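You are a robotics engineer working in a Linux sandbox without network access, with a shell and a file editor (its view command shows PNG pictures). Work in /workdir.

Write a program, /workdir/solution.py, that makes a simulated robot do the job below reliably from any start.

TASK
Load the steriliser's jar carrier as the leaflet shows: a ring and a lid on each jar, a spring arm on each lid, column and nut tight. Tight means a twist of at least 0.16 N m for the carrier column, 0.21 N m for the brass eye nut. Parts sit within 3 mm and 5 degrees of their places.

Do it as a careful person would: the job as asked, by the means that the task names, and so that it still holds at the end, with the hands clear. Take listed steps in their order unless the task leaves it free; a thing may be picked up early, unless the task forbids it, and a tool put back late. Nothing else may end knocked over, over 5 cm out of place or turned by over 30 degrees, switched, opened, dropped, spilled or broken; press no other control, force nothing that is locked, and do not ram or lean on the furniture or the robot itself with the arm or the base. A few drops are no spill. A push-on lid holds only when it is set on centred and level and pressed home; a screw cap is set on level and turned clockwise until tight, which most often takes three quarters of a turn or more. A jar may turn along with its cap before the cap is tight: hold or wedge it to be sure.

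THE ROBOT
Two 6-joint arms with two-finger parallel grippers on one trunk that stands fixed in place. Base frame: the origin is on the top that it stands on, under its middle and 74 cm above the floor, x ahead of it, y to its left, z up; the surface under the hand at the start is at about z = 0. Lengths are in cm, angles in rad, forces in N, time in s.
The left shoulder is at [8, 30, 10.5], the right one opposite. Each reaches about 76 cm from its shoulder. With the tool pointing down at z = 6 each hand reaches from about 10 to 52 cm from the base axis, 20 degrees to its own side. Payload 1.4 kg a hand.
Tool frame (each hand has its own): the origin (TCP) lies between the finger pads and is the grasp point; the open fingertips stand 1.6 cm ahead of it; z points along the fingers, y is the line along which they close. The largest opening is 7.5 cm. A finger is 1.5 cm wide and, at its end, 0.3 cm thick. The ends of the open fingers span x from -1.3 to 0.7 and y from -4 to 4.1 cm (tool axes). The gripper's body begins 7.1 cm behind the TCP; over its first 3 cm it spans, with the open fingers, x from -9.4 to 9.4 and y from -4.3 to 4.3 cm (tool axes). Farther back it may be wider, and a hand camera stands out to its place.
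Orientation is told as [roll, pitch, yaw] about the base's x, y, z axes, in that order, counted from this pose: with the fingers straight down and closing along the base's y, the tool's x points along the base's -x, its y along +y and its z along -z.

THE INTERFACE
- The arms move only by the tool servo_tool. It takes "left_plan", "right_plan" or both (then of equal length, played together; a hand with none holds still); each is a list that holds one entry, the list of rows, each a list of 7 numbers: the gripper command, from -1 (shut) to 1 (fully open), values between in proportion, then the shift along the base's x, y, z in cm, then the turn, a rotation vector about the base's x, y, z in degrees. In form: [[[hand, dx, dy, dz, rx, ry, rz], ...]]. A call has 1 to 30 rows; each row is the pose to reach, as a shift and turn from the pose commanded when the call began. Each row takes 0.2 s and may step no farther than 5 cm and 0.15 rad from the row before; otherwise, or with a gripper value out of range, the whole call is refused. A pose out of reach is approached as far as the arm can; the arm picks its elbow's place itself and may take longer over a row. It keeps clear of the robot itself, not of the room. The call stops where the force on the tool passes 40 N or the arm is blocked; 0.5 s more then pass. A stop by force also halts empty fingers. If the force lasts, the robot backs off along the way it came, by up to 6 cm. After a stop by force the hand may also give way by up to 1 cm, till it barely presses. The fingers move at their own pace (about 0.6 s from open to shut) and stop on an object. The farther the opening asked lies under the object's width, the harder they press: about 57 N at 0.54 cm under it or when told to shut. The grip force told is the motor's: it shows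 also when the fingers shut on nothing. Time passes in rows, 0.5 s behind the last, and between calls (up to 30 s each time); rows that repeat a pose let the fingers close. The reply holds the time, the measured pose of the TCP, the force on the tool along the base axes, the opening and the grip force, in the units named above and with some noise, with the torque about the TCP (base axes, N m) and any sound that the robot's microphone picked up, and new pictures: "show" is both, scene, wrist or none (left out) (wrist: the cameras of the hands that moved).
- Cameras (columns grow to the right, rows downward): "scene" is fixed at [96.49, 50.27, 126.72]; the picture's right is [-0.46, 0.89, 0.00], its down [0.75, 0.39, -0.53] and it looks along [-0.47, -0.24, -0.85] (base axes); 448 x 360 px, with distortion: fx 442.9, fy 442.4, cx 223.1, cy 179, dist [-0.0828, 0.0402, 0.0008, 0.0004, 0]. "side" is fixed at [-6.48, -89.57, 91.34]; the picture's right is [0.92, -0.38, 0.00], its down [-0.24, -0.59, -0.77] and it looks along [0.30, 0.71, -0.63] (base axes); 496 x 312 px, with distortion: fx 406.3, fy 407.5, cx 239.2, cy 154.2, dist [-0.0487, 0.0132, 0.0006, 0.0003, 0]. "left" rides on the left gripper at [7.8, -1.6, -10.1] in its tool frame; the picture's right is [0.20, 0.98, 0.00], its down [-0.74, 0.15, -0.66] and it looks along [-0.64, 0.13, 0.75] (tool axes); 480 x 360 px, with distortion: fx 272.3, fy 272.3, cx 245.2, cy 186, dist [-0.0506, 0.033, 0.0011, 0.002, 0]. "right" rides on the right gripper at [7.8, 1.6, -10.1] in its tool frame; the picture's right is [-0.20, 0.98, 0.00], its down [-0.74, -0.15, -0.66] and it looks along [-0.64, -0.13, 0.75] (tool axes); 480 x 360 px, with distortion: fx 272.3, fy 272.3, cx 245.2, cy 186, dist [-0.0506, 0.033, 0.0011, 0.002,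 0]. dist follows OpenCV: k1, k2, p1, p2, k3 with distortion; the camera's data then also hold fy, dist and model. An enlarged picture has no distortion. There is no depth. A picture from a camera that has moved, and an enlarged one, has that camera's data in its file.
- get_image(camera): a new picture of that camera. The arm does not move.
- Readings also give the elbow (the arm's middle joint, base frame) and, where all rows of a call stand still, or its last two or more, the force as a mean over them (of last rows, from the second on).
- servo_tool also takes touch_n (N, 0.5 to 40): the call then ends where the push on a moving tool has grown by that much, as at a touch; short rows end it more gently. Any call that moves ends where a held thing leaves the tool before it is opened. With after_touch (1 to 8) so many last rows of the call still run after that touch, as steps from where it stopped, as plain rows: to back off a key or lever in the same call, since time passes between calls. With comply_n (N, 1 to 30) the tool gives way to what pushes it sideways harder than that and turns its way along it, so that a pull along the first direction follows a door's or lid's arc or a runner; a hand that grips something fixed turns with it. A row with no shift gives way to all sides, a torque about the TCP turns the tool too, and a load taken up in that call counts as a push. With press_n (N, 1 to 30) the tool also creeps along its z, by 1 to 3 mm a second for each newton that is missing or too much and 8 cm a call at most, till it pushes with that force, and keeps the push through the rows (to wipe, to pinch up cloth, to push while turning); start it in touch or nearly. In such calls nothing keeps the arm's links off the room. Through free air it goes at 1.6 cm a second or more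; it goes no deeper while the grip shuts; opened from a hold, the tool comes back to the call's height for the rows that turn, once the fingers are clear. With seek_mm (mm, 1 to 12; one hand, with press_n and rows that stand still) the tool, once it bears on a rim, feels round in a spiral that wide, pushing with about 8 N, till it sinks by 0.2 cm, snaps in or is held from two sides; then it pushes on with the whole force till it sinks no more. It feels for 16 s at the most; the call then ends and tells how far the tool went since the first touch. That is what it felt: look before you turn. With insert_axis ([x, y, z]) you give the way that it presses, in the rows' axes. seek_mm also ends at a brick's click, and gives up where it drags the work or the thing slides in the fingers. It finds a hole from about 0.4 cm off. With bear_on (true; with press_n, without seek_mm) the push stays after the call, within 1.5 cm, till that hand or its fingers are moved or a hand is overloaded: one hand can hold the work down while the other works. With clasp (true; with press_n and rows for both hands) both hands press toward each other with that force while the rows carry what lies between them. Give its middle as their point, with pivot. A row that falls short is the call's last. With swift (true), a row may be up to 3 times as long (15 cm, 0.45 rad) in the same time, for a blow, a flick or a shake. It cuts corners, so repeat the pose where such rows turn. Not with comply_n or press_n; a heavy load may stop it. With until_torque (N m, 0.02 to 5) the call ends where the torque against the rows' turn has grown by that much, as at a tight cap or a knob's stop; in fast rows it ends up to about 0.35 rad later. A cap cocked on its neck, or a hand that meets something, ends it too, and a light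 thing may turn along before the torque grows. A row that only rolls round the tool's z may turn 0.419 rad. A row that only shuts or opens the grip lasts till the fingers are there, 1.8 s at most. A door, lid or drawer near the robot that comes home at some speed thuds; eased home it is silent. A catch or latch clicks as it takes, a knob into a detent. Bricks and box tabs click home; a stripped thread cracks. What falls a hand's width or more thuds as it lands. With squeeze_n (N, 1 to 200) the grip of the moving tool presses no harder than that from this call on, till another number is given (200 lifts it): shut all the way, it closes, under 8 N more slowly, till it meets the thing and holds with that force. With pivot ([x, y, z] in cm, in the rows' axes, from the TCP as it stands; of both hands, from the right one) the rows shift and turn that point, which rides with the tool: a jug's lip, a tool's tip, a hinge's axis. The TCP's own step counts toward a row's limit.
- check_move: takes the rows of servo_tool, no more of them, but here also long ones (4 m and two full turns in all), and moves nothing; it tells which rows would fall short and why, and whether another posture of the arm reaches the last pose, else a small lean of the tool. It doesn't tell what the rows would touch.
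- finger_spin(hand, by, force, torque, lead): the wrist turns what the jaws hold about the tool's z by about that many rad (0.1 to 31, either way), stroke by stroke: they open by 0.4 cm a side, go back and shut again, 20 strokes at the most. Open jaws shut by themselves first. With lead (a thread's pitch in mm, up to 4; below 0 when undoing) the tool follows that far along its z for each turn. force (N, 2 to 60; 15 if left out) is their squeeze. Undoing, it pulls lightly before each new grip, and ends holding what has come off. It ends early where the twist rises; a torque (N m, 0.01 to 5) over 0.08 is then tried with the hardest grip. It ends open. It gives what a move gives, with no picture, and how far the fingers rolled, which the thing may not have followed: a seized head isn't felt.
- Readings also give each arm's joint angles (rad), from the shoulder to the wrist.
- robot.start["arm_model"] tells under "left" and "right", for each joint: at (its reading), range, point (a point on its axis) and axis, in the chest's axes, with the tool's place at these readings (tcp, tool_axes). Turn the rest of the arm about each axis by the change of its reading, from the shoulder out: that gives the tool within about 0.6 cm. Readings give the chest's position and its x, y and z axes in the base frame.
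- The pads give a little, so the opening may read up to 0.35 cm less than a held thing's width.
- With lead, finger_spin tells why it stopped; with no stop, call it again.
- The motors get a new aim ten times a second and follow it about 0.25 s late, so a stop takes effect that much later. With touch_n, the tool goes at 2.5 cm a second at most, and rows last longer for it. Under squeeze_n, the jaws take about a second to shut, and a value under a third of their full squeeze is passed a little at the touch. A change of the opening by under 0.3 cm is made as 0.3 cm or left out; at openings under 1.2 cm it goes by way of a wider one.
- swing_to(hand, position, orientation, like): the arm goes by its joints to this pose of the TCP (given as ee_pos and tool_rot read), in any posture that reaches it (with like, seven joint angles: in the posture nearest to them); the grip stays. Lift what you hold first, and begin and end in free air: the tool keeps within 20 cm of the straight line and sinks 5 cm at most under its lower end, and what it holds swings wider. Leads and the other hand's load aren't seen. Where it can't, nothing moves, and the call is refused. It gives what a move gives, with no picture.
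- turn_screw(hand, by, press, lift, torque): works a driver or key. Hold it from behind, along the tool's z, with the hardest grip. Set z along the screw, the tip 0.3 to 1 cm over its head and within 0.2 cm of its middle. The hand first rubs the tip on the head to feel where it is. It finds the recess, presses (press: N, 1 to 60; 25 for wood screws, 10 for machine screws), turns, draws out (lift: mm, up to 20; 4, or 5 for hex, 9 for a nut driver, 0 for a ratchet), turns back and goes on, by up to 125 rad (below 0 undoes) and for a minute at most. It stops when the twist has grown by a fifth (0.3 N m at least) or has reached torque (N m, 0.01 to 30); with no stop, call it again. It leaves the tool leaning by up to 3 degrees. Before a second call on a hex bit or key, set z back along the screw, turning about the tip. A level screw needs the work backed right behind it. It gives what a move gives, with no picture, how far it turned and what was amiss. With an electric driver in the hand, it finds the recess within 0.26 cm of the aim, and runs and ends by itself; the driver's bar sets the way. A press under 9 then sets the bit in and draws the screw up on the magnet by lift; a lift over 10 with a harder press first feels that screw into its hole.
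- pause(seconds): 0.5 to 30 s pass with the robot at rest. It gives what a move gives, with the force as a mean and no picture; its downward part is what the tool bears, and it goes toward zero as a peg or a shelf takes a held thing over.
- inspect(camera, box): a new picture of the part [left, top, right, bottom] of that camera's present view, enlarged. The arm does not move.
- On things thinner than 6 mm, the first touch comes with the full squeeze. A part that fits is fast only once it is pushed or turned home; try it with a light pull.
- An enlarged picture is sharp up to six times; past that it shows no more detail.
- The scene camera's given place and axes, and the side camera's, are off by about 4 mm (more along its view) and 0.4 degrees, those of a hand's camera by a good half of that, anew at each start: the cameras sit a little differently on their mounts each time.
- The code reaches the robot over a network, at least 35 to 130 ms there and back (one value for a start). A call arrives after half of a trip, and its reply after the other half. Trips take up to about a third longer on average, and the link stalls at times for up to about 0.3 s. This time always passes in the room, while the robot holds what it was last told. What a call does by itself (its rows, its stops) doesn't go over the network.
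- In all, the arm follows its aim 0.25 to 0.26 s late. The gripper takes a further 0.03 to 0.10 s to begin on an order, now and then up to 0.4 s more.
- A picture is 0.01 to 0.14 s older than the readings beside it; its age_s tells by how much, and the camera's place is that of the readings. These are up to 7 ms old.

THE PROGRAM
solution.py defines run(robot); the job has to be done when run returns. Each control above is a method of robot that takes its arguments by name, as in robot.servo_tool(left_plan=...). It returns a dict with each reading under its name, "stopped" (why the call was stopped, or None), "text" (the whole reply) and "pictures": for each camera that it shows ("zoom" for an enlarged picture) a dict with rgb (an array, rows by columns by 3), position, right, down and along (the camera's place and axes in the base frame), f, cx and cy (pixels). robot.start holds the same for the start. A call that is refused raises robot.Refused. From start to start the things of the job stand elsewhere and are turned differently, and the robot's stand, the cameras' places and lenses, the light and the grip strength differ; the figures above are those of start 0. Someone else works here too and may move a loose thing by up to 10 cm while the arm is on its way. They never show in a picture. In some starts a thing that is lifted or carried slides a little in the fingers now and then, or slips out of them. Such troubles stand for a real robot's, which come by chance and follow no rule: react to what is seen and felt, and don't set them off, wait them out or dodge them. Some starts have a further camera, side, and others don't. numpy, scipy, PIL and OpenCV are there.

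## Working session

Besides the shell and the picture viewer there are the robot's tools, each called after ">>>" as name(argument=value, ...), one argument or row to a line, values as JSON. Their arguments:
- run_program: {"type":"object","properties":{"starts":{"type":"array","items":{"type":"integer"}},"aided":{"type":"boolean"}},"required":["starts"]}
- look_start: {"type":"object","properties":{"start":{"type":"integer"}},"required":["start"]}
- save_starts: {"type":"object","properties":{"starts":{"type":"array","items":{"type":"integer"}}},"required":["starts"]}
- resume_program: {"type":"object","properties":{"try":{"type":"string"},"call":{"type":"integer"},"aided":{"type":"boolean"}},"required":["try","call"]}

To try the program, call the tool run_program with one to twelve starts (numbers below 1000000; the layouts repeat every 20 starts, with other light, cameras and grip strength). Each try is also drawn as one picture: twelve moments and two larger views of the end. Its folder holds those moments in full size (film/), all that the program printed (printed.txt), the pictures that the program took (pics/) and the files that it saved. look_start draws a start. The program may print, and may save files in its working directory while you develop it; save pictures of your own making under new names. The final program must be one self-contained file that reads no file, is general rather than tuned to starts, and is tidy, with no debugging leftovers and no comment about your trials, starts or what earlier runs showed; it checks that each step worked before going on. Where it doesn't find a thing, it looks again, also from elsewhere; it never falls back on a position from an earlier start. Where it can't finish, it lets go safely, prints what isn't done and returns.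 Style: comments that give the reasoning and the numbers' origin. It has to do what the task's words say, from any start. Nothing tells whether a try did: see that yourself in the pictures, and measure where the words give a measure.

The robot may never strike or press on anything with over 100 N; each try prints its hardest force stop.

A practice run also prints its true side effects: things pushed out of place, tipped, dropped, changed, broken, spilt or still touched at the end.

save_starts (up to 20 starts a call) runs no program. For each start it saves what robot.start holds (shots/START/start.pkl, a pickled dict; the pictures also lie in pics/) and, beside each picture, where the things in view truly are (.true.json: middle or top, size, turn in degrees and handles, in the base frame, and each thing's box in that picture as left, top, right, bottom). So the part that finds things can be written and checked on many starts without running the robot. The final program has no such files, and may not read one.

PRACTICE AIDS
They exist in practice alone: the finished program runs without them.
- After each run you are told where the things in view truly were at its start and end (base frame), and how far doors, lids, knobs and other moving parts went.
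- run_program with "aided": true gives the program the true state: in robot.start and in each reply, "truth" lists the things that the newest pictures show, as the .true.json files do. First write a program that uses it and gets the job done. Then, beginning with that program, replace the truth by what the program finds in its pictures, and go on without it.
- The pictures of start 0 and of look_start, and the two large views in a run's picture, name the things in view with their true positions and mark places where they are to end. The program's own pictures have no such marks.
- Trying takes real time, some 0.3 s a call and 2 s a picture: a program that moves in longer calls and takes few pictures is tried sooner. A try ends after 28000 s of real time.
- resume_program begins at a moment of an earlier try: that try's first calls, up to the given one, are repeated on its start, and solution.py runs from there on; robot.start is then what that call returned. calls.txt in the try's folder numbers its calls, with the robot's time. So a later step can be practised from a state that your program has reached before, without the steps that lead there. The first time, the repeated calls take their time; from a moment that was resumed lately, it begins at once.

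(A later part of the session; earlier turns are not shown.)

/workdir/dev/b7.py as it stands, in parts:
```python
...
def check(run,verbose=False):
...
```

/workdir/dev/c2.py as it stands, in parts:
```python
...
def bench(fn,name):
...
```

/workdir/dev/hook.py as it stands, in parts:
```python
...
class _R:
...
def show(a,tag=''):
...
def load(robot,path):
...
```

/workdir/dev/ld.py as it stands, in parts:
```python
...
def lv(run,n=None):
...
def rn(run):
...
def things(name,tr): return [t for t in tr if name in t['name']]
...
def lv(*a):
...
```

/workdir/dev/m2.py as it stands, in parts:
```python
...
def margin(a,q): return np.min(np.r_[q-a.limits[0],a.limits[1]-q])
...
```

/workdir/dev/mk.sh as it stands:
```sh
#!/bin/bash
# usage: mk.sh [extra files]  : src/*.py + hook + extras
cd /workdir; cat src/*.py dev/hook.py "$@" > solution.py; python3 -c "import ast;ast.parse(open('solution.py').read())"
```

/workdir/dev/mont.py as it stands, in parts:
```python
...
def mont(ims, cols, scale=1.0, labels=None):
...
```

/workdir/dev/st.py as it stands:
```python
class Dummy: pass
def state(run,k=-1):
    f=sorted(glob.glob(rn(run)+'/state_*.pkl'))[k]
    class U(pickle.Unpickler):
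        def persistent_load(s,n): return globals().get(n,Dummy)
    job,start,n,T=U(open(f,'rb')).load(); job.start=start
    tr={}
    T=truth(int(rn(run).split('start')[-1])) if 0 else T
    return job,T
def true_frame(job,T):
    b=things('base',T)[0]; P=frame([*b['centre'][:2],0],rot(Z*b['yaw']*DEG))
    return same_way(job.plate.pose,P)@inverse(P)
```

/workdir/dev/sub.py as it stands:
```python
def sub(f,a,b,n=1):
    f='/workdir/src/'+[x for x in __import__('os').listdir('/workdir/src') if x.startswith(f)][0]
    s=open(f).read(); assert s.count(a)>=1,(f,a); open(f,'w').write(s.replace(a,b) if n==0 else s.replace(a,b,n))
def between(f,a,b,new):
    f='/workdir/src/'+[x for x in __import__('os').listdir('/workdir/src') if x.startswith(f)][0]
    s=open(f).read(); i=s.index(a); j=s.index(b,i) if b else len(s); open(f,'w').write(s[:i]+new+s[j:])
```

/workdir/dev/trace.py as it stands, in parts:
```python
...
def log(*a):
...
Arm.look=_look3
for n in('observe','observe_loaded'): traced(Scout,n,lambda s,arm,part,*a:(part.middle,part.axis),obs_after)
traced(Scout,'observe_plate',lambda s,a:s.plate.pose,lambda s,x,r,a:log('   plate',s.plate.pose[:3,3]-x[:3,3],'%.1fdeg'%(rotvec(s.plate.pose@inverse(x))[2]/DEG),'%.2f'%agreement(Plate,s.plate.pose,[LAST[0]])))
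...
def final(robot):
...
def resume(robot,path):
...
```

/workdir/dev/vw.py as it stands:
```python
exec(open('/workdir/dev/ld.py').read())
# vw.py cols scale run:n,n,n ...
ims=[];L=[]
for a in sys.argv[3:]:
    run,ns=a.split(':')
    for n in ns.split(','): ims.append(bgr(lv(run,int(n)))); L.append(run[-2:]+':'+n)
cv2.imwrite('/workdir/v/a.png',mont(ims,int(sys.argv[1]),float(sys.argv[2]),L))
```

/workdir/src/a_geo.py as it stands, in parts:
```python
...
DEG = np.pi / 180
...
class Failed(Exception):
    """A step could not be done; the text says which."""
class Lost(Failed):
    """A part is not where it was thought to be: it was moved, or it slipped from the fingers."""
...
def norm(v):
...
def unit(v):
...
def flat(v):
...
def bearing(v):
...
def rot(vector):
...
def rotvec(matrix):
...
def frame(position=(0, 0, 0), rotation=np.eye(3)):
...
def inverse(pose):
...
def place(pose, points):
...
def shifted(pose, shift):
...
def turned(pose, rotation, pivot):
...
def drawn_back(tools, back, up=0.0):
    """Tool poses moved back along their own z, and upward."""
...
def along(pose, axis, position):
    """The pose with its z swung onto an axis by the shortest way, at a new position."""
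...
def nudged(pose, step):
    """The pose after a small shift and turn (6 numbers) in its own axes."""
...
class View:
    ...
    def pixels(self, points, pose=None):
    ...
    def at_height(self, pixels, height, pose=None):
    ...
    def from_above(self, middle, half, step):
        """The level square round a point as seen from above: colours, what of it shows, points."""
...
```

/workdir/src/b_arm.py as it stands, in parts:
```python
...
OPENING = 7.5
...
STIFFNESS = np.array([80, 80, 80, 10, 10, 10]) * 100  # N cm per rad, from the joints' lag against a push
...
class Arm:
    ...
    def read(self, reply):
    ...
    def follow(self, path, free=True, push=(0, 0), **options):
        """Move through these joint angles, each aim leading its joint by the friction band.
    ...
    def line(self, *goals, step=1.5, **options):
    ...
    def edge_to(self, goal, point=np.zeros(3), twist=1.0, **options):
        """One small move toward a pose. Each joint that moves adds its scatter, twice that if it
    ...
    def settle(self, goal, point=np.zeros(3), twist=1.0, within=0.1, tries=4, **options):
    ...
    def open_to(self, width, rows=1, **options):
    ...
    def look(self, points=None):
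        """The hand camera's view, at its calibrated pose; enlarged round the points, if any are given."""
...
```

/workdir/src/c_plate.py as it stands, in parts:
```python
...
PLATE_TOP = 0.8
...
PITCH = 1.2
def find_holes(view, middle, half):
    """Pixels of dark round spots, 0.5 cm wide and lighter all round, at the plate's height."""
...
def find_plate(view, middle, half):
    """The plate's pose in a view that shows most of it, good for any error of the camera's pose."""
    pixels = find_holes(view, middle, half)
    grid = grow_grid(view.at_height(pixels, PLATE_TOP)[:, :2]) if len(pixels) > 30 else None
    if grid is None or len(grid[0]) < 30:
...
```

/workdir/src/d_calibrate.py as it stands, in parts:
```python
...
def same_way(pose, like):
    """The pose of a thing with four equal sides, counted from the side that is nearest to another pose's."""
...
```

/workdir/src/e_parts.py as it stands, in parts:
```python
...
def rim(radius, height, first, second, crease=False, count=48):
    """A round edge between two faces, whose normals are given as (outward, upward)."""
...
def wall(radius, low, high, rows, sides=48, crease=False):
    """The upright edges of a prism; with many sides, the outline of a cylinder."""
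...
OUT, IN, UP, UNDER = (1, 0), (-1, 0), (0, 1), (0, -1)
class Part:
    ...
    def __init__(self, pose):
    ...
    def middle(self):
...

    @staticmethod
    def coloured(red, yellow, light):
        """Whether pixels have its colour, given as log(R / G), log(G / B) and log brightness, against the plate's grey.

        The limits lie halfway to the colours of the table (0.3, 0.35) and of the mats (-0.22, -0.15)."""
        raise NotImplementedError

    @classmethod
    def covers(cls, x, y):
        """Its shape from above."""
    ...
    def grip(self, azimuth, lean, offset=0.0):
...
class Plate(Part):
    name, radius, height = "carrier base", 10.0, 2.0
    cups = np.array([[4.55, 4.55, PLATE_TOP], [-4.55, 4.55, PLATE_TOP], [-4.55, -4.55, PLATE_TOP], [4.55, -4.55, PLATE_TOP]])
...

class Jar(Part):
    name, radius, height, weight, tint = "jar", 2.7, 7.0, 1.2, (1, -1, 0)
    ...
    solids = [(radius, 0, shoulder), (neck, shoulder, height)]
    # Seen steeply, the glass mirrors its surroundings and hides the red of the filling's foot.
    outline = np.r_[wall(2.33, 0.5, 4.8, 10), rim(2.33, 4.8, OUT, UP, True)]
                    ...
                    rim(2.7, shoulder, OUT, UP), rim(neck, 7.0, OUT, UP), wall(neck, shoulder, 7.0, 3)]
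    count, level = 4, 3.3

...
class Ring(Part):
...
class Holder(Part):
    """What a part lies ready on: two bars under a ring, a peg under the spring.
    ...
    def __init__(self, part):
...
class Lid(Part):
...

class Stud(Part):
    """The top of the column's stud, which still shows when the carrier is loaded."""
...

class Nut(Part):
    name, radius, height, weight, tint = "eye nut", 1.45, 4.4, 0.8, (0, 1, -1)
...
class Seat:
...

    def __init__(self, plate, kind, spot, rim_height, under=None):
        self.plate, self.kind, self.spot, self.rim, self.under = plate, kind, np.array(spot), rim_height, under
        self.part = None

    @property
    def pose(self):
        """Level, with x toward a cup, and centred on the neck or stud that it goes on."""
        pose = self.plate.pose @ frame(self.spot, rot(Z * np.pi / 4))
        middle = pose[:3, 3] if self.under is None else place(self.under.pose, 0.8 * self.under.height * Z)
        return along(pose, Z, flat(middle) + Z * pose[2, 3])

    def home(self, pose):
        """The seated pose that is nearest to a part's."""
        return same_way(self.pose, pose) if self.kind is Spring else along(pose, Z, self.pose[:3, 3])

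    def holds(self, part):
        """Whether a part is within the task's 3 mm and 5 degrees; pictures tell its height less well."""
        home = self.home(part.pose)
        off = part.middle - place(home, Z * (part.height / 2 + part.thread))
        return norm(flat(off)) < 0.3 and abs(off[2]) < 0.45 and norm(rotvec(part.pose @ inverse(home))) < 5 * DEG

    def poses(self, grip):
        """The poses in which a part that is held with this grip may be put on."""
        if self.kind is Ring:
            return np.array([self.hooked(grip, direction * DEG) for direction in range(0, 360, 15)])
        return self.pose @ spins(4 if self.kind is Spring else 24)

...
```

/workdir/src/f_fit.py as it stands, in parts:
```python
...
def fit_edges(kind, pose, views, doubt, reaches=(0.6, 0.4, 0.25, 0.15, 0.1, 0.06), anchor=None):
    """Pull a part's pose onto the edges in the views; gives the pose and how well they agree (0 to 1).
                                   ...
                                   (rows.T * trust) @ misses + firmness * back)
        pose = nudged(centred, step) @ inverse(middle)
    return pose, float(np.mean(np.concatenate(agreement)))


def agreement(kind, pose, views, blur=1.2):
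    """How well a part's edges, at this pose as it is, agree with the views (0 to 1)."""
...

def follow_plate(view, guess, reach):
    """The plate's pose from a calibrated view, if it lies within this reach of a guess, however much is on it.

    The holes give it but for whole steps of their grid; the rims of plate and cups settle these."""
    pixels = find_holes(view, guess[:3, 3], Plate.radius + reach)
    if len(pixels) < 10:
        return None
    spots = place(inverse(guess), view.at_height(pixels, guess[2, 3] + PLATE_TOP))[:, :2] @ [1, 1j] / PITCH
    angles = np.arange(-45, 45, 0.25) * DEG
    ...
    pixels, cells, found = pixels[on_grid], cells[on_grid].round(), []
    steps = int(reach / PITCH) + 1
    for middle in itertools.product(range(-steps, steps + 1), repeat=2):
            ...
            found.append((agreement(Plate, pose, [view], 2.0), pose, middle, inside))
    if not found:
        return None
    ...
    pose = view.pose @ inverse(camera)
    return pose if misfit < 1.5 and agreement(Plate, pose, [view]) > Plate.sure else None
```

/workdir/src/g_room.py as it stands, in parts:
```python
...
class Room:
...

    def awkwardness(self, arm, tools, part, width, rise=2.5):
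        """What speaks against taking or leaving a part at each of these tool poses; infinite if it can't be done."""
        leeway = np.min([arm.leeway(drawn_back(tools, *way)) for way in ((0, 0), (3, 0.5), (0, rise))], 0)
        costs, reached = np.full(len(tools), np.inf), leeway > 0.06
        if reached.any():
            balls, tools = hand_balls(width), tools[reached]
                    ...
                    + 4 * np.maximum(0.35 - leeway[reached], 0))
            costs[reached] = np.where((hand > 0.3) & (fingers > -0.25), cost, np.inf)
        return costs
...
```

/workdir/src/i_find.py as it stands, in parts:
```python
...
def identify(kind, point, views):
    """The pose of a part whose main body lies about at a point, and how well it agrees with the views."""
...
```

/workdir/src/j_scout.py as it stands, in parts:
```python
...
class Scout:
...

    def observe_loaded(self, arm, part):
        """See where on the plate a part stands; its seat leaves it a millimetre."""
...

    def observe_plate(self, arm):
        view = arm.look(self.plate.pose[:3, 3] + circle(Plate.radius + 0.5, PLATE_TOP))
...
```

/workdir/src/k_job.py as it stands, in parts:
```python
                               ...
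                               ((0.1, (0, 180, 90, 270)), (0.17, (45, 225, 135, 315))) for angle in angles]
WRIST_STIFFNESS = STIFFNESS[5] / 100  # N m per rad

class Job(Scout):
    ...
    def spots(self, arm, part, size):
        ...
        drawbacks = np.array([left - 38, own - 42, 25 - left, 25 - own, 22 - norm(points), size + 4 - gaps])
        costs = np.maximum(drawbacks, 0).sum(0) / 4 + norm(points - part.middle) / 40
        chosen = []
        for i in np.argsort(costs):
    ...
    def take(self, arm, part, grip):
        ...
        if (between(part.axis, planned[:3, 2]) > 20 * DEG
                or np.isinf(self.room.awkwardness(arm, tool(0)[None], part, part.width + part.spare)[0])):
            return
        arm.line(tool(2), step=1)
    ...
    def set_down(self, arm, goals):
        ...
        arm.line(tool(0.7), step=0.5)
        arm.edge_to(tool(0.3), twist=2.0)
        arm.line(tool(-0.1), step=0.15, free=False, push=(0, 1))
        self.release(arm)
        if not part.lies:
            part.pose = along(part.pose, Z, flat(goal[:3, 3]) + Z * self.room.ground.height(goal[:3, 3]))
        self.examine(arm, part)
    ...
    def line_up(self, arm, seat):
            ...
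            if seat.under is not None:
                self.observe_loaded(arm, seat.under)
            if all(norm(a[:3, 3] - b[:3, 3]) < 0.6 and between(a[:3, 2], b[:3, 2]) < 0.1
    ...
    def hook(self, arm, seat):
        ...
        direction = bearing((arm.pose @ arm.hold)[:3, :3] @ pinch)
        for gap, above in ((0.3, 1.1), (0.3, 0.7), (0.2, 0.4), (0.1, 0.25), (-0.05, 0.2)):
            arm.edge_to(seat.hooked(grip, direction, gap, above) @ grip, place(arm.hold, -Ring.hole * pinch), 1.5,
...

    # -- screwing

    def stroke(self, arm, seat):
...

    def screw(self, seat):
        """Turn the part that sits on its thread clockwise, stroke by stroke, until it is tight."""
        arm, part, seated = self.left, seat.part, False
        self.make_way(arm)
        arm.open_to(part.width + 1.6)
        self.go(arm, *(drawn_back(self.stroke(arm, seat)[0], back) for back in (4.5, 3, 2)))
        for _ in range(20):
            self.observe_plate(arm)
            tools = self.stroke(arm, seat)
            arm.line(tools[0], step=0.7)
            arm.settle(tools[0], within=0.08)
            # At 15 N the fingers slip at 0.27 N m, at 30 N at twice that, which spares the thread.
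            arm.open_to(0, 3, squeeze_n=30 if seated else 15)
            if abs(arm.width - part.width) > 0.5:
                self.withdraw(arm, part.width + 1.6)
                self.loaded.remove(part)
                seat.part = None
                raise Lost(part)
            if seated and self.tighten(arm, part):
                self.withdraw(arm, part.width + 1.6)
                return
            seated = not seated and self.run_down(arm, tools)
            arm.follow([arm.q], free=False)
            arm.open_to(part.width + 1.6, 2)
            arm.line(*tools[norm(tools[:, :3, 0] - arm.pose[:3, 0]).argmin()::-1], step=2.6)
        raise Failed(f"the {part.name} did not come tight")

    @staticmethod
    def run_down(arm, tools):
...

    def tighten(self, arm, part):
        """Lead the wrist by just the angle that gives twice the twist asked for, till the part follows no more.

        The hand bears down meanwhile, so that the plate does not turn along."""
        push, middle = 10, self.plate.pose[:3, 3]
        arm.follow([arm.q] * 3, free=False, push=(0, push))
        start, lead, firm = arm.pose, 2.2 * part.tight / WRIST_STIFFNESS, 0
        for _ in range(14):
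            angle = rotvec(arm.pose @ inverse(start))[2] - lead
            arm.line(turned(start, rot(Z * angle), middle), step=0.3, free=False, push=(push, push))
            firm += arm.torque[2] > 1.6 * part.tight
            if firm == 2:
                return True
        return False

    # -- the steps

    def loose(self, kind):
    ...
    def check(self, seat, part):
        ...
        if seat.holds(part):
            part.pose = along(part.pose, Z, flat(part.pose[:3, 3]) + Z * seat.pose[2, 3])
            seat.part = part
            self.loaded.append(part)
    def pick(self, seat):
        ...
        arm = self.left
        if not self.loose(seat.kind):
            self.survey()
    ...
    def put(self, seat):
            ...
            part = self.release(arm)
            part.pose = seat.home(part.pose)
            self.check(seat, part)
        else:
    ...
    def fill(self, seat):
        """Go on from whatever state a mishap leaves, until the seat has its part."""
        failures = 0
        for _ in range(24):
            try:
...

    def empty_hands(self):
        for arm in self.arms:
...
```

```bash
cd /workdir; python3 - <<'EOF'
import sys; sys.path.insert(0,'dev')
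from sub import *
between('e_','    # Seen steeply, the glass','    count, level = 4, 3.3','''    # The outline is the filling's. From over 60 degrees above, its wall hides behind the mirroring glass.
    outline = np.r_[rim(2.33, 0.5, (0.87, -0.5), UNDER), wall(2.33, 0.5, 4.8, 10), rim(2.33, 4.8, (0.87, -0.5), UP)]
    details = np.r_[rim(2.7, 0.15, OUT, UNDER), wall(2.7, 0, shoulder, 14), rim(2.7, shoulder, OUT, UP),
                    rim(neck, 7.0, OUT, UP), wall(neck, shoulder, 7.0, 3)]
''')
sub('f_','''        pose = nudged(centred, step) @ inverse(middle)
    return pose''','''        pose = nudged(centred, step) @ inverse(middle)
        # Nothing lies deeper in the table than the calibration's error at arm's length.
        pose = shifted(pose, Z * max(-0.3 - place(pose, table[:, :3])[:, 2].min(), 0))
    return pose''')
EOF
cat > dev/c3.py <<'EOF'
import sys; sys.argv=['x']; __name__='m'
exec(open('/workdir/dev/c2.py').read())
bench(plain,'plain'); bench(cur,'cur')
EOF
cat > dev/c4.py <<'EOF'
import sys; R=sys.argv[1:]; __name__='m'
exec(open('/workdir/dev/b7.py').read())
KINDS_=(Jar,)
for r in R: check(r)
EOF
python3 dev/c3.py &
python3 dev/c4.py 030_start20 030_start21 030_start23 030_start26 031_start22 031_start24 031_start25 031_start27 031_start28 031_start29 031_start30 031_start31; wait
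```

```text
start20 Jar 2/1 4/1 3/11 9/6 3s
start21 Jar 6/2 6/1 4/6 7/5 3s
start23 Jar 3/2 3/7 4/7 4/13 3s
plain 101 xy [0.13 0.33 0.47] z [0.16 0.24 0.39] tilt [0.79 1.34 2.02 2.65] >4: 0 score [0.27 0.4  0.49]
cur 101 xy [0.13 0.33 0.47] z [0.16 0.27 0.39] tilt [0.81 1.34 2.02 2.65] >4: 0 score [0.32 0.41 0.49]
start26 Jar 5/4 2/1 3/9 11/9 3s
start22 Jar 4/4 2/1 5/4 8/3 3s
start24 Jar 5/4 4/5 6/8 6/11 3s
start25 Jar 5/2 3/5 5/21 2/7 3s
start27 Jar 4/2 3/2 5/2 6/7 3s
start28 Jar 7/7 4/1 2/4 MISS(46,67) 3s
start29 Jar 1/6 2/2 4/4 2/3 3s
start30 Jar 7/5 5/7 10/5 8/7 4s
start31 Jar 2/21 1/1 12/78 6/3 3s
```

```bash
cd /workdir; cat > dev/c5.py <<'EOF'
exec(open('/workdir/dev/ld.py').read()); exec(open('/workdir/dev/st.py').read())
import re
for run in sys.argv[1:]:
    job,T=state(run,0); L=open(rn(run)+'/log.txt').read().split('FILL')[0]
    a=int(re.search(r'v(\d+) SURVEY',L)[1]); cf=[(int(m[1]),m[2]) for m in re.finditer(r'v(\d+)\s+confirm (\w+)',L)]
    vs=[lv(run,n) for n in range(a+1,cf[0][0])]; Z_=[lv(run,n) for n,k in cf]
    for v in vs+Z_: v.grey=(job.left if v.side=='left' else job.right).grey
    room=job.room; room.parts=[job.plate]; out=run[-2:]
    T=[t for v in vs for t in v.truth]
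    for p in detect(Jar,vs,room,4,[Jar.level]):
        t=min(things('cherry',T),key=lambda t:norm(place(job.W,t['centre'])-p.middle)); c=place(job.W,t['centre'])
        z=min((v for v,(n,k) in zip(Z_,cf) if k=='jar'),key=lambda v:norm(v.pixels(c)-v.size/2))
        q=Jar(identify(Jar,p.bulk,vs+[z])[0])
        out+=' | %.0f/%.0f -> %.0f/%.0f'%(10*norm(p.middle-c),abs(between(p.axis,Z)/DEG-t['tilt']),10*norm(q.middle-c),abs(between(q.axis,Z)/DEG-t['tilt']))
    print(out)
EOF
python3 dev/c5.py 032_start21 032_start25 & python3 dev/c5.py 032_start28 032_start29; wait
```

```text
28 | 7/10 -> 2/2 | 17/9 -> 6/5 | 5/4 -> 3/1 | 5/1 -> 2/0
29 | 2/17 -> 2/2 | 1/8 -> 3/2 | 1/2 -> 7/5 | 4/1 -> 3/2
21 | 8/4 -> 2/1 | 9/3 -> 3/2 | 9/9 -> 3/0 | 5/1 -> 3/4
25 | 2/5 -> 3/1 | 1/3 -> 5/3 | 2/8 -> 1/0 | 2/7 -> 1/3
```

```bash
cd /workdir; cat > dev/c6.py <<'EOF'
exec(open('/workdir/dev/ld.py').read()); exec(open('/workdir/dev/st.py').read())
import re
C=[]
for run in ['032_start21','032_start25','032_start28','032_start29']:
    job,T=state(run,0)
    for m in re.finditer(r'v(\d+)\s+(plate|!! observe_plate)',open(rn(run)+'/log.txt').read()):
        v=lv(run,int(m[1])); b=things('base',v.truth)
        if b: C.append((run[-2:]+':'+m[1],v,job.W@frame([*b[0]['centre'][:2],0],rot(Z*b[0]['yaw']*DEG))))
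if __name__=='__main__':
  for a,v,P in C:
    pose=follow_plate(v,P,0.5); P2=P if pose is None else pose
    sc=np.array([[agreement(Plate,P2@frame([i*1.2,j*1.2,0]),[v],2.0) for i in(-1,0,1)] for j in (-1,0,1)]).ravel()
    if pose is None or sc[4]<1.6*np.delete(sc,4).max(): print(a,pose is not None,(P2[:3,3]-P[:3,3]),'tilt %.2f'%(between(P2[:3,2],Z)/DEG),sc[4].round(2),np.delete(sc,4).max().round(2),len(find_holes(v,P[:3,3],11)))
  print(len(C))
EOF
python3 dev/c6.py; python3 dev/vw.py 3 1.0 032_start28:118,115 032_start21:121
```

```text
21:66 True [0.04 0.03 0.01] tilt 0.04 0.59 0.4 67
21:68 True [-0.01  0.02 -0.02] tilt 0.03 0.61 0.44 73
21:81 True [0.03 0.01 0.01] tilt 0.16 0.55 0.36 34
21:83 True [ 0.03  0.01 -0.  ] tilt 0.16 0.52 0.38 38
21:85 True [ 0.    0.02 -0.01] tilt 0.16 0.59 0.46 36
21:90 True [ 0.16  0.07 -0.  ] tilt 0.18 0.45 0.37 29
21:92 True [0.11 0.06 0.01] tilt 0.14 0.51 0.37 29
21:97 True [ 0.03 -0.04 -0.02] tilt 0.02 0.43 0.35 33
21:99 True [-0.02 -0.08 -0.04] tilt 0.04 0.5 0.36 35
21:104 True [-0.02 -0.01  0.02] tilt 0.07 0.54 0.41 38
21:106 True [-0.02  0.04 -0.  ] tilt 0.02 0.56 0.4 33
21:118 True [ 0.09  0.   -0.01] tilt 0.04 0.47 0.38 29
21:121 True [ 0.1  -0.03 -0.  ] tilt 0.03 0.51 0.41 32
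25:82 True [0.09 0.02 0.01] tilt 0.09 0.59 0.41 68
25:84 True [ 0.14 -0.04 -0.  ] tilt 0.06 0.61 0.42 66
25:86 True [ 0.11 -0.03  0.01] tilt 0.10 0.61 0.39 76
25:87 True [0.02 0.03 0.02] tilt 0.06 0.57 0.36 65
25:88 True [ 0.05 -0.01  0.02] tilt 0.05 0.57 0.37 60
25:89 True [0.05 0.02 0.01] tilt 0.02 0.57 0.36 60
25:90 True [ 0.08  0.01 -0.03] tilt 0.06 0.57 0.36 64
25:97 True [ 0.08 -0.09 -0.01] tilt 0.18 0.56 0.38 30
25:99 True [ 0.05 -0.07 -0.02] tilt 0.03 0.57 0.46 35
25:104 True [ 0.09 -0.01 -0.02] tilt 0.24 0.55 0.43 40
25:106 True [ 0.09 -0.06 -0.02] tilt 0.28 0.51 0.4 48
25:108 True [ 0.08 -0.04 -0.02] tilt 0.22 0.58 0.48 52
25:113 True [0.01 0.03 0.05] tilt 0.17 0.62 0.39 48
25:115 True [ 0.02 -0.01  0.04] tilt 0.13 0.63 0.43 44
25:120 True [ 0.07 -0.05  0.04] tilt 0.07 0.48 0.41 38
25:122 True [ 0.09 -0.02  0.02] tilt 0.05 0.54 0.41 40
25:127 True [0.08 0.06 0.03] tilt 0.20 0.44 0.35 26
25:129 True [0.07 0.02 0.02] tilt 0.05 0.49 0.36 25
25:158 True [ 0.08 -0.08 -0.  ] tilt 0.03 0.51 0.38 26
25:161 True [ 0.07 -0.09 -0.01] tilt 0.14 0.51 0.44 28
25:166 True [-0.01  0.03  0.06] tilt 0.13 0.51 0.37 24
25:169 True [-0.04 -0.04  0.04] tilt 0.13 0.53 0.46 40
25:188 True [-0.07 -0.11 -0.01] tilt 0.22 0.59 0.51 55
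28:70 True [ 0.    0.04 -0.06] tilt 0.15 0.61 0.4 78
28:87 True [-0.01 -0.08  0.01] tilt 0.10 0.55 0.38 38
28:89 True [ 0.08 -0.05 -0.01] tilt 0.15 0.57 0.47 43
28:94 True [-0.    0.    0.04] tilt 0.10 0.44 0.35 30
28:96 True [ 0.08 -0.    0.01] tilt 0.14 0.5 0.36 29
28:101 True [-0.02 -0.09 -0.01] tilt 0.19 0.4 0.31 21
28:103 True [-0.02 -0.05 -0.04] tilt 0.18 0.49 0.37 23
28:115 True [ 0.1  -0.02 -0.02] tilt 0.04 0.5 0.35 31
28:118 True [ 0.13 -0.08  0.  ] tilt 0.02 0.52 0.52 30
29:71 True [ 0.1  -0.03  0.  ] tilt 0.14 0.59 0.39 72
29:73 True [ 0.08 -0.08 -0.02] tilt 0.12 0.61 0.39 82
29:75 True [ 0.08 -0.01 -0.01] tilt 0.12 0.64 0.4 81
29:78 True [ 0.18 -0.03 -0.02] tilt 0.13 0.64 0.41 67
29:80 True [ 0.14  0.05 -0.01] tilt 0.12 0.64 0.41 68
29:81 True [ 0.11  0.   -0.02] tilt 0.08 0.64 0.41 62
29:88 True [ 0.04 -0.05 -0.06] tilt 0.19 0.59 0.43 39
29:93 True [ 0.13 -0.11 -0.02] tilt 0.13 0.5 0.43 47
29:95 True [ 0.14 -0.06  0.  ] tilt 0.17 0.56 0.43 52
29:100 True [ 0.04 -0.13 -0.04] tilt 0.11 0.5 0.34 30
29:102 True [ 0.01 -0.14 -0.06] tilt 0.09 0.57 0.39 30
29:107 True [ 0.04 -0.03  0.  ] tilt 0.24 0.54 0.42 38
29:109 True [-0.    0.03 -0.03] tilt 0.12 0.57 0.41 35
29:114 True [-0.04 -0.05  0.  ] tilt 0.06 0.49 0.36 39
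29:116 True [-0.01 -0.02 -0.03] tilt 0.01 0.54 0.43 33
29:128 True [ 0.07 -0.11  0.01] tilt 0.25 0.49 0.35 20
29:131 True [ 0.02 -0.13 -0.02] tilt 0.14 0.52 0.37 24
105
```

View /workdir/v/a.png

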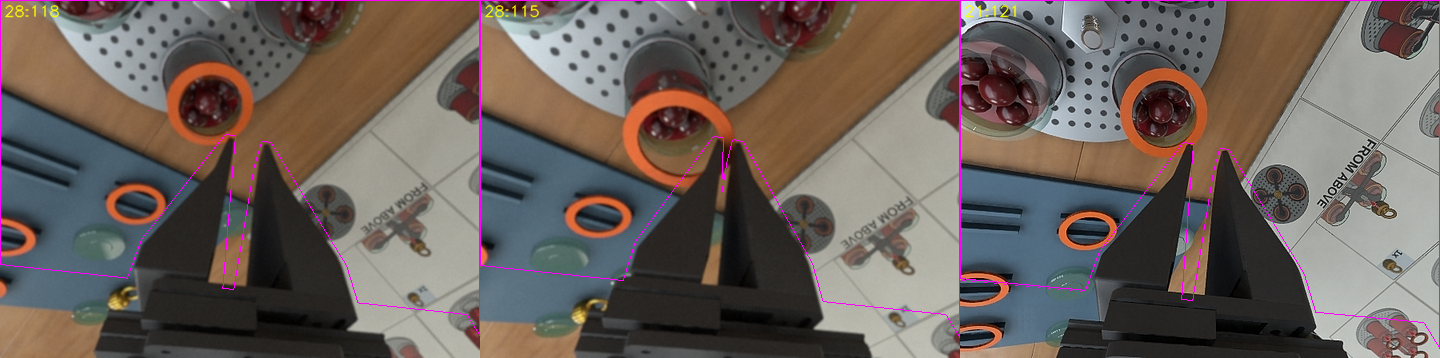

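```bash
cd /workdir; cat > dev/c7.py <<'EOF'
__name__='m'
exec(open('/workdir/dev/c6.py').read())
D=Plate.details
def test(name):
    R=[]
    for a,v,P in C:
        pose=follow_plate(v,P,0.3); 
        if pose is None: print('none',a); continue
        sc=np.array([[agreement(Plate,pose@frame([i*1.2,j*1.2,0]),[v],2.0) for i in range(-2,3)] for j in range(-2,3)]).ravel()
        R.append((sc[12],np.delete(sc,12).max(),sc[12]-np.delete(sc,12).max(),agreement(Plate,pose,[v])))
    R=np.array(R); print(name,'true',np.percentile(R[:,0],[0,5,50]),'wrong',np.percentile(R[:,1],[50,95,100]),'margin',np.percentile(R[:,2],[0,5,50]),'sharp',np.percentile(R[:,3],[0,5,50]))
test('old')
Plate.tint=(-1,0,1); Plate.outline=D[:96]; Plate.details=D[96:]; test('tinted')
Plate.details=D[:0]; test('rim only')
Plate.outline=rim(10,PLATE_TOP,OUT,UP,True,384); Plate.details=D[96:]; test('dense')
Plate.outline=rim(10,PLATE_TOP/2,OUT,UP,True,384); Plate.details=D[96:]; test('dense half')
Plate.outline=np.r_[rim(10,PLATE_TOP,OUT,UP,False,288),rim(10,0,OUT,UNDER,False,288)]; Plate.details=D[96:]; test('dense outline')
Plate.details=D[:0]; test('outline only')
EOF
python3 dev/c7.py
```

```text
old true [0.4  0.45 0.57] wrong [0.38 0.46 0.52] margin [0.   0.08 0.19] sharp [0.36 0.41 0.53]
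tinted true [0.38 0.41 0.54] wrong [0.33 0.4  0.45] margin [0.05 0.09 0.22] sharp [0.33 0.37 0.5 ]
rim only true [0.4  0.44 0.62] wrong [0.28 0.34 0.36] margin [0.12 0.18 0.38] sharp [0.36 0.41 0.58]
dense true [0.39 0.45 0.58] wrong [0.3  0.36 0.38] margin [0.1  0.15 0.31] sharp [0.36 0.41 0.54]
none 25:127
none 28:101
dense half true [0.28 0.33 0.5 ] wrong [0.32 0.38 0.43] margin [-0.    0.06  0.17] sharp [0.22 0.26 0.36]
dense outline true [0.3  0.39 0.58] wrong [0.31 0.36 0.39] margin [0.1  0.13 0.27] sharp [0.27 0.35 0.53]
none 28:108
outline only true [0.27 0.41 0.63] wrong [0.28 0.34 0.36] margin [0.13 0.17 0.36] sharp [0.23 0.37 0.59]
```

```bash
cd /workdir; cat > dev/c8.py <<'EOF'
exec(open('/workdir/dev/ld.py').read()); exec(open('/workdir/dev/st.py').read())
import re
ims=[]
for run in sys.argv[1:]:
    job,T=state(run,0); L=open(rn(run)+'/log.txt').read().split('FILL')[0]
    a=int(re.search(r'v(\d+) SURVEY',L)[1]); cf=[(int(m[1]),m[2]) for m in re.finditer(r'v(\d+)\s+confirm (\w+)',L)]
    vs=[lv(run,n) for n in range(a+1,cf[0][0])]
    st=[]
    for v in vs:
        c,s,p=v.from_above([32,25,0.8],58,0.2); s=s&((v.pose[:3,3]-p)@v.pose[:3,2]<0)&(norm(v.pose[:3,3]-p)<55); st.append(np.where(s[...,None],c,np.nan))
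    m=np.nan_to_num(np.nanmedian(st,0)).astype(np.uint8).transpose(1,0,2)[::-1,::-1][110:480]
    ims.append(m[:,:,::-1])
cv2.imwrite('/workdir/v/a.png',mont(ims,2,1.3,sys.argv[1:]))
EOF
python3 dev/c8.py 032_start21 032_start25 032_start28 032_start29 2>/dev/null
```

```text
(no output)
```

View /workdir/v/a.png

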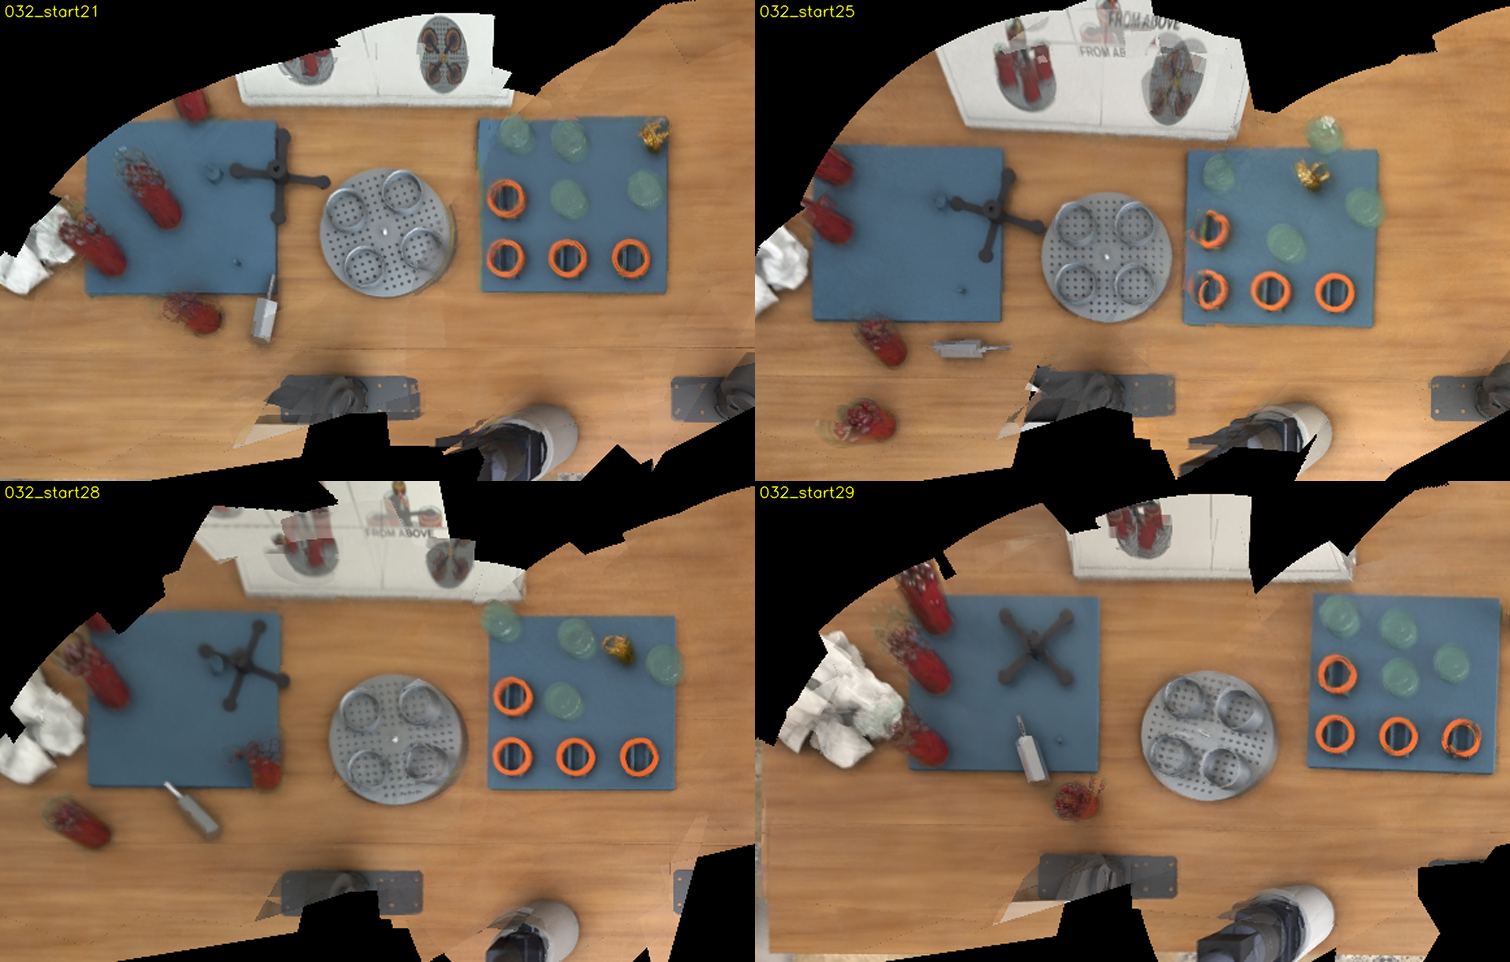

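```bash
cd /workdir; python3 - <<'EOF'
import sys; sys.path.insert(0,'dev')
from sub import *
# plate
between('e_','    name, radius, height = "carrier base"','class Jar','''    name, radius, height, tint, sure = "carrier base", 10.0, 2.0, (-1, 0, 1), 0.28
    cups = np.array([[4.55, 4.55, PLATE_TOP], [-4.55, 4.55, PLATE_TOP], [-4.55, -4.55, PLATE_TOP], [4.55, -4.55, PLATE_TOP]])
    outline = rim(radius, PLATE_TOP, OUT, UP, True, 96)


''')
between('e_','class Stud(Part)','class Nut','')
between('e_','    def __init__(self, plate, kind, spot','    def poses(self, grip)','''    def __init__(self, plate, kind, spot, rim_height, under=None):
        self.plate, self.kind, self.spot, self.rim, self.under = plate, kind, np.array(spot), rim_height, under
        self.part = None
        self.shift = np.zeros(3)  # how far the jar under it stands off its cup's middle

    @property
    def pose(self):
        """Level, with x toward a cup."""
        pose = self.plate.pose @ frame(self.spot, rot(Z * np.pi / 4))
        return along(pose, Z, pose[:3, 3] + self.shift)

    def home(self, pose):
        """The seated pose that is nearest to a part's."""
        return same_way(self.pose, pose) if self.kind is Spring else along(pose, Z, self.pose[:3, 3])

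    def off(self, part):
        return part.middle - place(self.pose, Z * (part.height / 2 + part.thread))

    def holds(self, part):
        """Whether a part is down in its seat, which leaves it under 2 mm of play.

        One that has missed lies higher, and aslant or well to the side; the limits allow for the pictures' error."""
        off, turn = self.off(part), rotvec(part.pose @ inverse(self.home(part.pose)))
        return norm(flat(off)) < 0.45 and abs(off[2]) < 0.45 and norm(flat(turn)) < 5 * DEG and abs(turn[2]) < 3.5 * DEG

''')
between('f_','def follow_plate','    pixels = find_holes','''def follow_plate(view, guess, reach):
    """The plate's pose from a calibrated view of what lies within this reach of a guess, however much is on it.

    The holes give it but for whole steps of their grid; its rim settles these."""
    guess = along(guess, Z, flat(guess[:3, 3]))
''')
between('f_','    steps = int(reach / PITCH) + 1','    if not found','''    for middle in itertools.product(range(-10, 11), repeat=2):
        inside = np.abs(norm(cells - middle) * PITCH - 5.5) < 3.5
        if inside.sum() >= max(10, 0.75 * len(cells)):
            pose = guess @ frame(rotation=rot(Z * angles[best])) @ frame([*(shift + middle) * PITCH, 0])
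            # Most likely it has stayed where it was.
            found.append((agreement(Plate, pose, [view], 2.0) - 0.05 * any(middle), pose, middle, inside))
''')
sub('f_','view.at_height(pixels, guess[2, 3] + PLATE_TOP)','view.at_height(pixels, PLATE_TOP)')
sub('f_','misfit < 1.5 and agreement','misfit < 3 and agreement')
between('j_','    def observe_loaded','    def observe_plate','''    @staticmethod
    def observe_jar(arm, jar):
        """How far a jar's neck stands off the middle of its cup, which leaves it a millimetre."""
        pose, score = fit_edges(Jar, jar.pose, [arm.look(jar.surround)], [0.05, 0.05, 0.1, 0.003, 0.003, 0.01],
                                (0.25, 0.15, 0.1, 0.06))
        shift = flat(place(pose, Jar.height * Z) - place(jar.pose, Jar.height * Z))
        return unit(shift) * min(norm(shift), 0.1) * (score > Jar.sure)

''')
sub('k_','''                self.observe_loaded(arm, seat.under)''','''                seat.shift = self.observe_jar(arm, seat.under)''')
# slack
sub('g_','''    def awkwardness(self, arm, tools, part, width, rise=2.5):
        """What speaks against taking or leaving a part at each of these tool poses; infinite if it can't be done."""''','''    def awkwardness(self, arm, tools, part, width, rise=2.5, slack=0.0):
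        """What speaks against taking or leaving a part at each of these tool poses; infinite if it can't be done.

        The slack (cm) eases the limits, so that a plan is not given up for the scatter of one more look."""''')
sub('g_','leeway > 0.06\n','leeway > 0.06 - slack / 10\n')
sub('g_','(hand > 0.3) & (fingers > -0.25)','(hand + slack > 0.3) & (fingers + slack > -0.25)')
sub('k_','part, part.width + part.spare)[0])):\n            return','part, part.width + part.spare, slack=0.15)[0])):\n            return')
# spots
sub('k_','''        costs = np.maximum(drawbacks, 0).sum(0) / 4 + norm(points - part.middle) / 40
''','''        # The mats have pegs of their own colour, which the map doesn't show.
        costs = np.maximum(drawbacks, 0).sum(0) / 4 + norm(points - part.middle) / 40 + 1.5 * (points[:, 2] > 0)
''')
sub('k_','''        arm.edge_to(tool(0.3), twist=2.0)
        arm.line(tool(-0.1), step=0.15, free=False, push=(0, 1))
''','''        arm.edge_to(tool(0.3), twist=2.0, free=False)
        arm.line(tool(-0.1), step=0.15, free=False, push=(0, 1))
        part.pose = arm.pose @ arm.hold
        if part.middle[2] - type(part)(goal).middle[2] > 0.45:
            self.room.parts.append(Holder(part))
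            arm.line(tool(2.4), step=0.5, free=False)
            raise Failed(f"something lies where the {part.name} was to be set down")
''')
sub('k_','(0.1, 0.25), (-0.05, 0.2)):','(0.1, 0.25), (-0.05, 0.2), (-0.2, 0.2)):')
sub('k_','''    # -- screwing
''','''    def nudge(self, seat, ring):
        """Push a ring that hangs askew on the neck from its low side until the finger meets the jar.

        The ring then touches the neck there, so its high side is free to drop."""
        arm = self.left
        self.make_way(arm)
        low = unit(flat(seat.off(ring) + Ring.radius * ring.axis))
        # The fingers stand as round a lid, but reach half a centimetre below the shoulder.
        beside = Lid(frame(seat.pose[:3, 3] - 0.7 * Z + flat(seat.off(ring)) / 2))
        ways = list(itertools.product((90, -90), (0, 12, -12, 24, -24), (0, 15, -15, 30, -30)))
        tools = np.array([beside.pose @ beside.grip(bearing(low) + (side + turn) * DEG, lean * DEG) for side, turn, lean in ways])
        costs = self.room.awkwardness(arm, tools, ring, OPENING) + np.abs(ways) @ [0, 0.05, 0.02]
        if np.isinf(costs.min()):
            raise Failed("the hand cannot get at a ring that hangs askew")
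        tool = tools[costs.argmin()]
        arm.open_to(OPENING)
        self.go(arm, *(drawn_back(tool, back) for back in (4, 2.5)))
        arm.line(tool, step=0.6, free=False)
        tool = shifted(tool, -flat(seat.off(ring)) / 2)
        arm.line(tool, step=0.3, free=False)
        arm.open_to(Jar.width + 1.2, 2)
        inward = -tool[:3, 1] * np.sign(tool[:3, 1] @ low)
        for way in (0.4, 0.65, 0.8, 0):
            arm.edge_to(shifted(tool, way * inward), free=False)
        self.withdraw(arm, OPENING)
        ring.pose = seat.home(ring.pose)
        self.check(seat, ring)

    # -- screwing
''')
between('k_','    def screw(self, seat)','    @staticmethod\n    def run_down','''    def screw(self, seat):
        """Turn the part that sits on its thread clockwise, stroke by stroke, until it is tight."""
        arm, part, seated = self.left, seat.part, False
        self.make_way(arm)
        arm.open_to(part.width + 1.6)
        self.go(arm, *(drawn_back(self.stroke(arm, seat)[0], back) for back in (4.5, 3, 2)))
        for _ in range(20):
            self.observe_plate(arm)
            tools = self.stroke(arm, seat)
            arm.line(tools[0], step=0.7)
            arm.settle(tools[0], within=0.08)
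            # At 15 N the fingers slip at about 0.27 N m, which spares the thread on the way down.
            arm.open_to(0, 3, squeeze_n=50 if seated else 15)
            if abs(arm.width - part.width) > 0.55:
                self.withdraw(arm, part.width + 1.6)
                self.loaded.remove(part)
                seat.part = None
                raise Lost(part)
            if seated and self.tighten(arm, part):
                self.withdraw(arm, part.width + 1.6)
                return
            seated = seated or self.run_down(arm, tools)
            arm.follow([arm.q], free=False)
            arm.open_to(part.width + 1.6, 2)
            arm.line(*tools[norm(tools[:, :3, 0] - arm.pose[:3, 0]).argmin()::-1], step=2.6)
        raise Failed(f"the {part.name} did not come tight")

''')
between('k_','    def tighten(self','    # -- the steps','''    def tighten(self, arm, part):
        """Turn on slowly till the twist, less what the joints' friction can feign, has twice passed what is asked.

        The hand bears down meanwhile. The plate then turns along only at some 0.6 N m, which is tight as well."""
        push, firm, start = 15, 0, self.plate.pose
        for _ in range(10):
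            arm.follow([arm.q] * 3, free=False, push=(0, push))
            goal = turned(arm.pose, rot(-Z * 8 * DEG), self.plate.middle)
            limit = part.tight + FEIGNED_TWIST - arm.torque[2]
            arm.line(goal, step=0.25, free=False, push=(push, push), until_torque=float(max(limit, 0.2)))
            firm += "torque" in str(arm.reply["stopped"])
            self.observe_plate(arm)
            if firm == 2 or rotvec(self.plate.pose @ inverse(start))[2] < -3 * DEG:
                return True
        return False

''')
sub('k_','WRIST_STIFFNESS = STIFFNESS[5] / 100  # N m per rad','''# N m about the vertical: 0.15 from the last joint's friction, as much from the others', and a margin.
FEIGNED_TWIST = 0.38''')
sub('k_','''            part.pose = along(part.pose, Z, flat(part.pose[:3, 3]) + Z * seat.pose[2, 3])
            seat.part''','''            part.pose = seat.home(part.pose)
            seat.part''')
between('k_','        if not self.loose(seat.kind):','            if not part.lies:\n                cost','''        if self.room.unknown or not self.loose(seat.kind):
            self.survey()
        # One that has come down on the carrier is in the way of the others, most of all on this very seat.
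        parts = sorted(self.loose(seat.kind), key=lambda part: norm(flat(part.middle - self.plate.middle)) > Plate.radius)
        parts = [part for part in parts if norm(flat(seat.off(part))) < 4] or parts
        for part in parts:
            if seat.holds(part):
                self.look_down(arm, part)
                return self.check(seat, part)
            if seat.kind is Ring and norm(flat(seat.off(part))) < 1.1:
                return self.nudge(seat, part)
''')
between('k_','        failures = 0\n','    def empty_hands','''        failures, mishap = 0, None
        for _ in range(30):
            try:
                if mishap is not None:
                    print(mishap)
                    self.search(mishap.part) if isinstance(mishap, Lost) else self.empty_hands()
                    mishap = None
                if seat.part is not None:
                    if seat.part.thread:
                        self.screw(seat)
                    return seat.part
                (self.put if isinstance(self.left.held, seat.kind) else self.pick)(seat)
            except Failed as failure:
                mishap, failures = failure, failures + (not isinstance(failure, Lost))
                if failures > 5:
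                    raise
        raise Failed(f"the {seat.kind.name} could not be put on")

''')
EOF
sed -i "s/for n in('observe','observe_loaded'): traced(Scout,n,lambda s,arm,part,\*a:(part.middle,part.axis),obs_after)/traced(Scout,'observe',lambda s,arm,part,*a:(part.middle,part.axis),obs_after)\n_oj=Scout.observe_jar\ndef oj(arm,jar):\n    r=_oj(arm,jar); log('   neck',r,near_truth(JOB[0],jar)); return r\nScout.observe_jar=staticmethod(oj)\ntraced(Job,'nudge',lambda s,seat,p:log(' NUDGE',seat.off(p),p.axis))/" dev/trace.py
sed -i "s/def chk(s,x,r,seat,p): .*/_holds=Seat.holds\nHL=[0]\ndef holds(s,p): HL[0]=(s.off(p),rotvec(p.pose@inverse(s.home(p.pose)))\/DEG); return _holds(s,p)\nSeat.holds=holds\ndef chk(s,x,r,seat,p): log(' check',p.name,seat.part is p,'off',*HL[0])/" dev/trace.py
cat > dev/res.py <<'EOF'

def run(robot):
    import glob
    now=robot.start; robot=_R(robot)
    c=[]
    for f in RES:
        class U(pickle.Unpickler):
            def persistent_load(s,n): return globals().get(n)
        j=U(open(f,'rb')).load()[0]; c.append((abs(j.left.reply['clock']-now['clock'])+norm(np.array(j.left.reply['left_ee_pos'])-now['left_ee_pos']),f))
    log(sorted(c)[0]); job=resume(robot,min(c)[1])
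    for p in job.loaded:
        if isinstance(p,Jar):
            cup=min(place(job.plate.pose,Plate.cups),key=lambda c:norm(c-p.pose[:3,3])); p.pose=along(p.pose,Z,cup)
    job.calibrate_arms=job.survey0=lambda:None
    try: job.load(); print('loaded')
    except Failed as e: print('not done',e)
    for a in job.arms: job.park(a)
    final(robot)
EOF
grep -n "observe_jar\|holds" dev/trace.py | head; ls runs/032*/state*
```

```text
32:_oj=Scout.observe_jar
35:Scout.observe_jar=staticmethod(oj)
46:_holds=Seat.holds
48:def holds(s,p): HL[0]=(s.off(p),rotvec(p.pose@inverse(s.home(p.pose)))/DEG); return _holds(s,p)
49:Seat.holds=holds
runs/032_start21/state_0126.pkl
runs/032_start21/state_0301.pkl
runs/032_start21/state_0333.pkl
runs/032_start21/state_0361.pkl
runs/032_start21/state_0418.pkl
runs/032_start21/state_0448.pkl
runs/032_start25/state_0128.pkl
runs/032_start25/state_0367.pkl
runs/032_start25/state_0455.pkl
runs/032_start25/state_0508.pkl
runs/032_start25/state_0535.pkl
runs/032_start25/state_0595.pkl
runs/032_start25/state_0621.pkl
runs/032_start25/state_0648.pkl
runs/032_start28/state_0129.pkl
runs/032_start28/state_0408.pkl
runs/032_start28/state_0435.pkl
runs/032_start28/state_0465.pkl
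runs/032_start28/state_0496.pkl
runs/032_start28/state_0526.pkl
runs/032_start29/state_0125.pkl
runs/032_start29/state_0323.pkl
runs/032_start29/state_0351.pkl
runs/032_start29/state_0376.pkl
runs/032_start29/state_0454.pkl
runs/032_start29/state_0482.pkl
```

```bash
cd /workdir; python3 - <<'EOF'
import sys; sys.path.insert(0,'dev')
from sub import *
sub('k_','''        for _ in range(10):
            arm.follow([arm.q] * 3''','''        for _ in range(8):
            arm.follow([arm.q] * 3''')
EOF
cat dev/fk.sh; timeout 300 python3 dev/fake.py 030_start20 2>&1 | tail -5; bash dev/mk.sh dev/trace.py
```

```text
cd /workdir; ls -d runs/030* runs/031* | sed 's/runs.//' | xargs -P2 -n1 python3 -W ignore dev/fake.py 2>&1 | tail -${1:-40}
the column did not come tight
the column did not come tight
the column did not come tight
the column did not come tight
start20 FAILED the column did not come tight 2447 calls 14s Lumn59 v Lumn0 . str18
```

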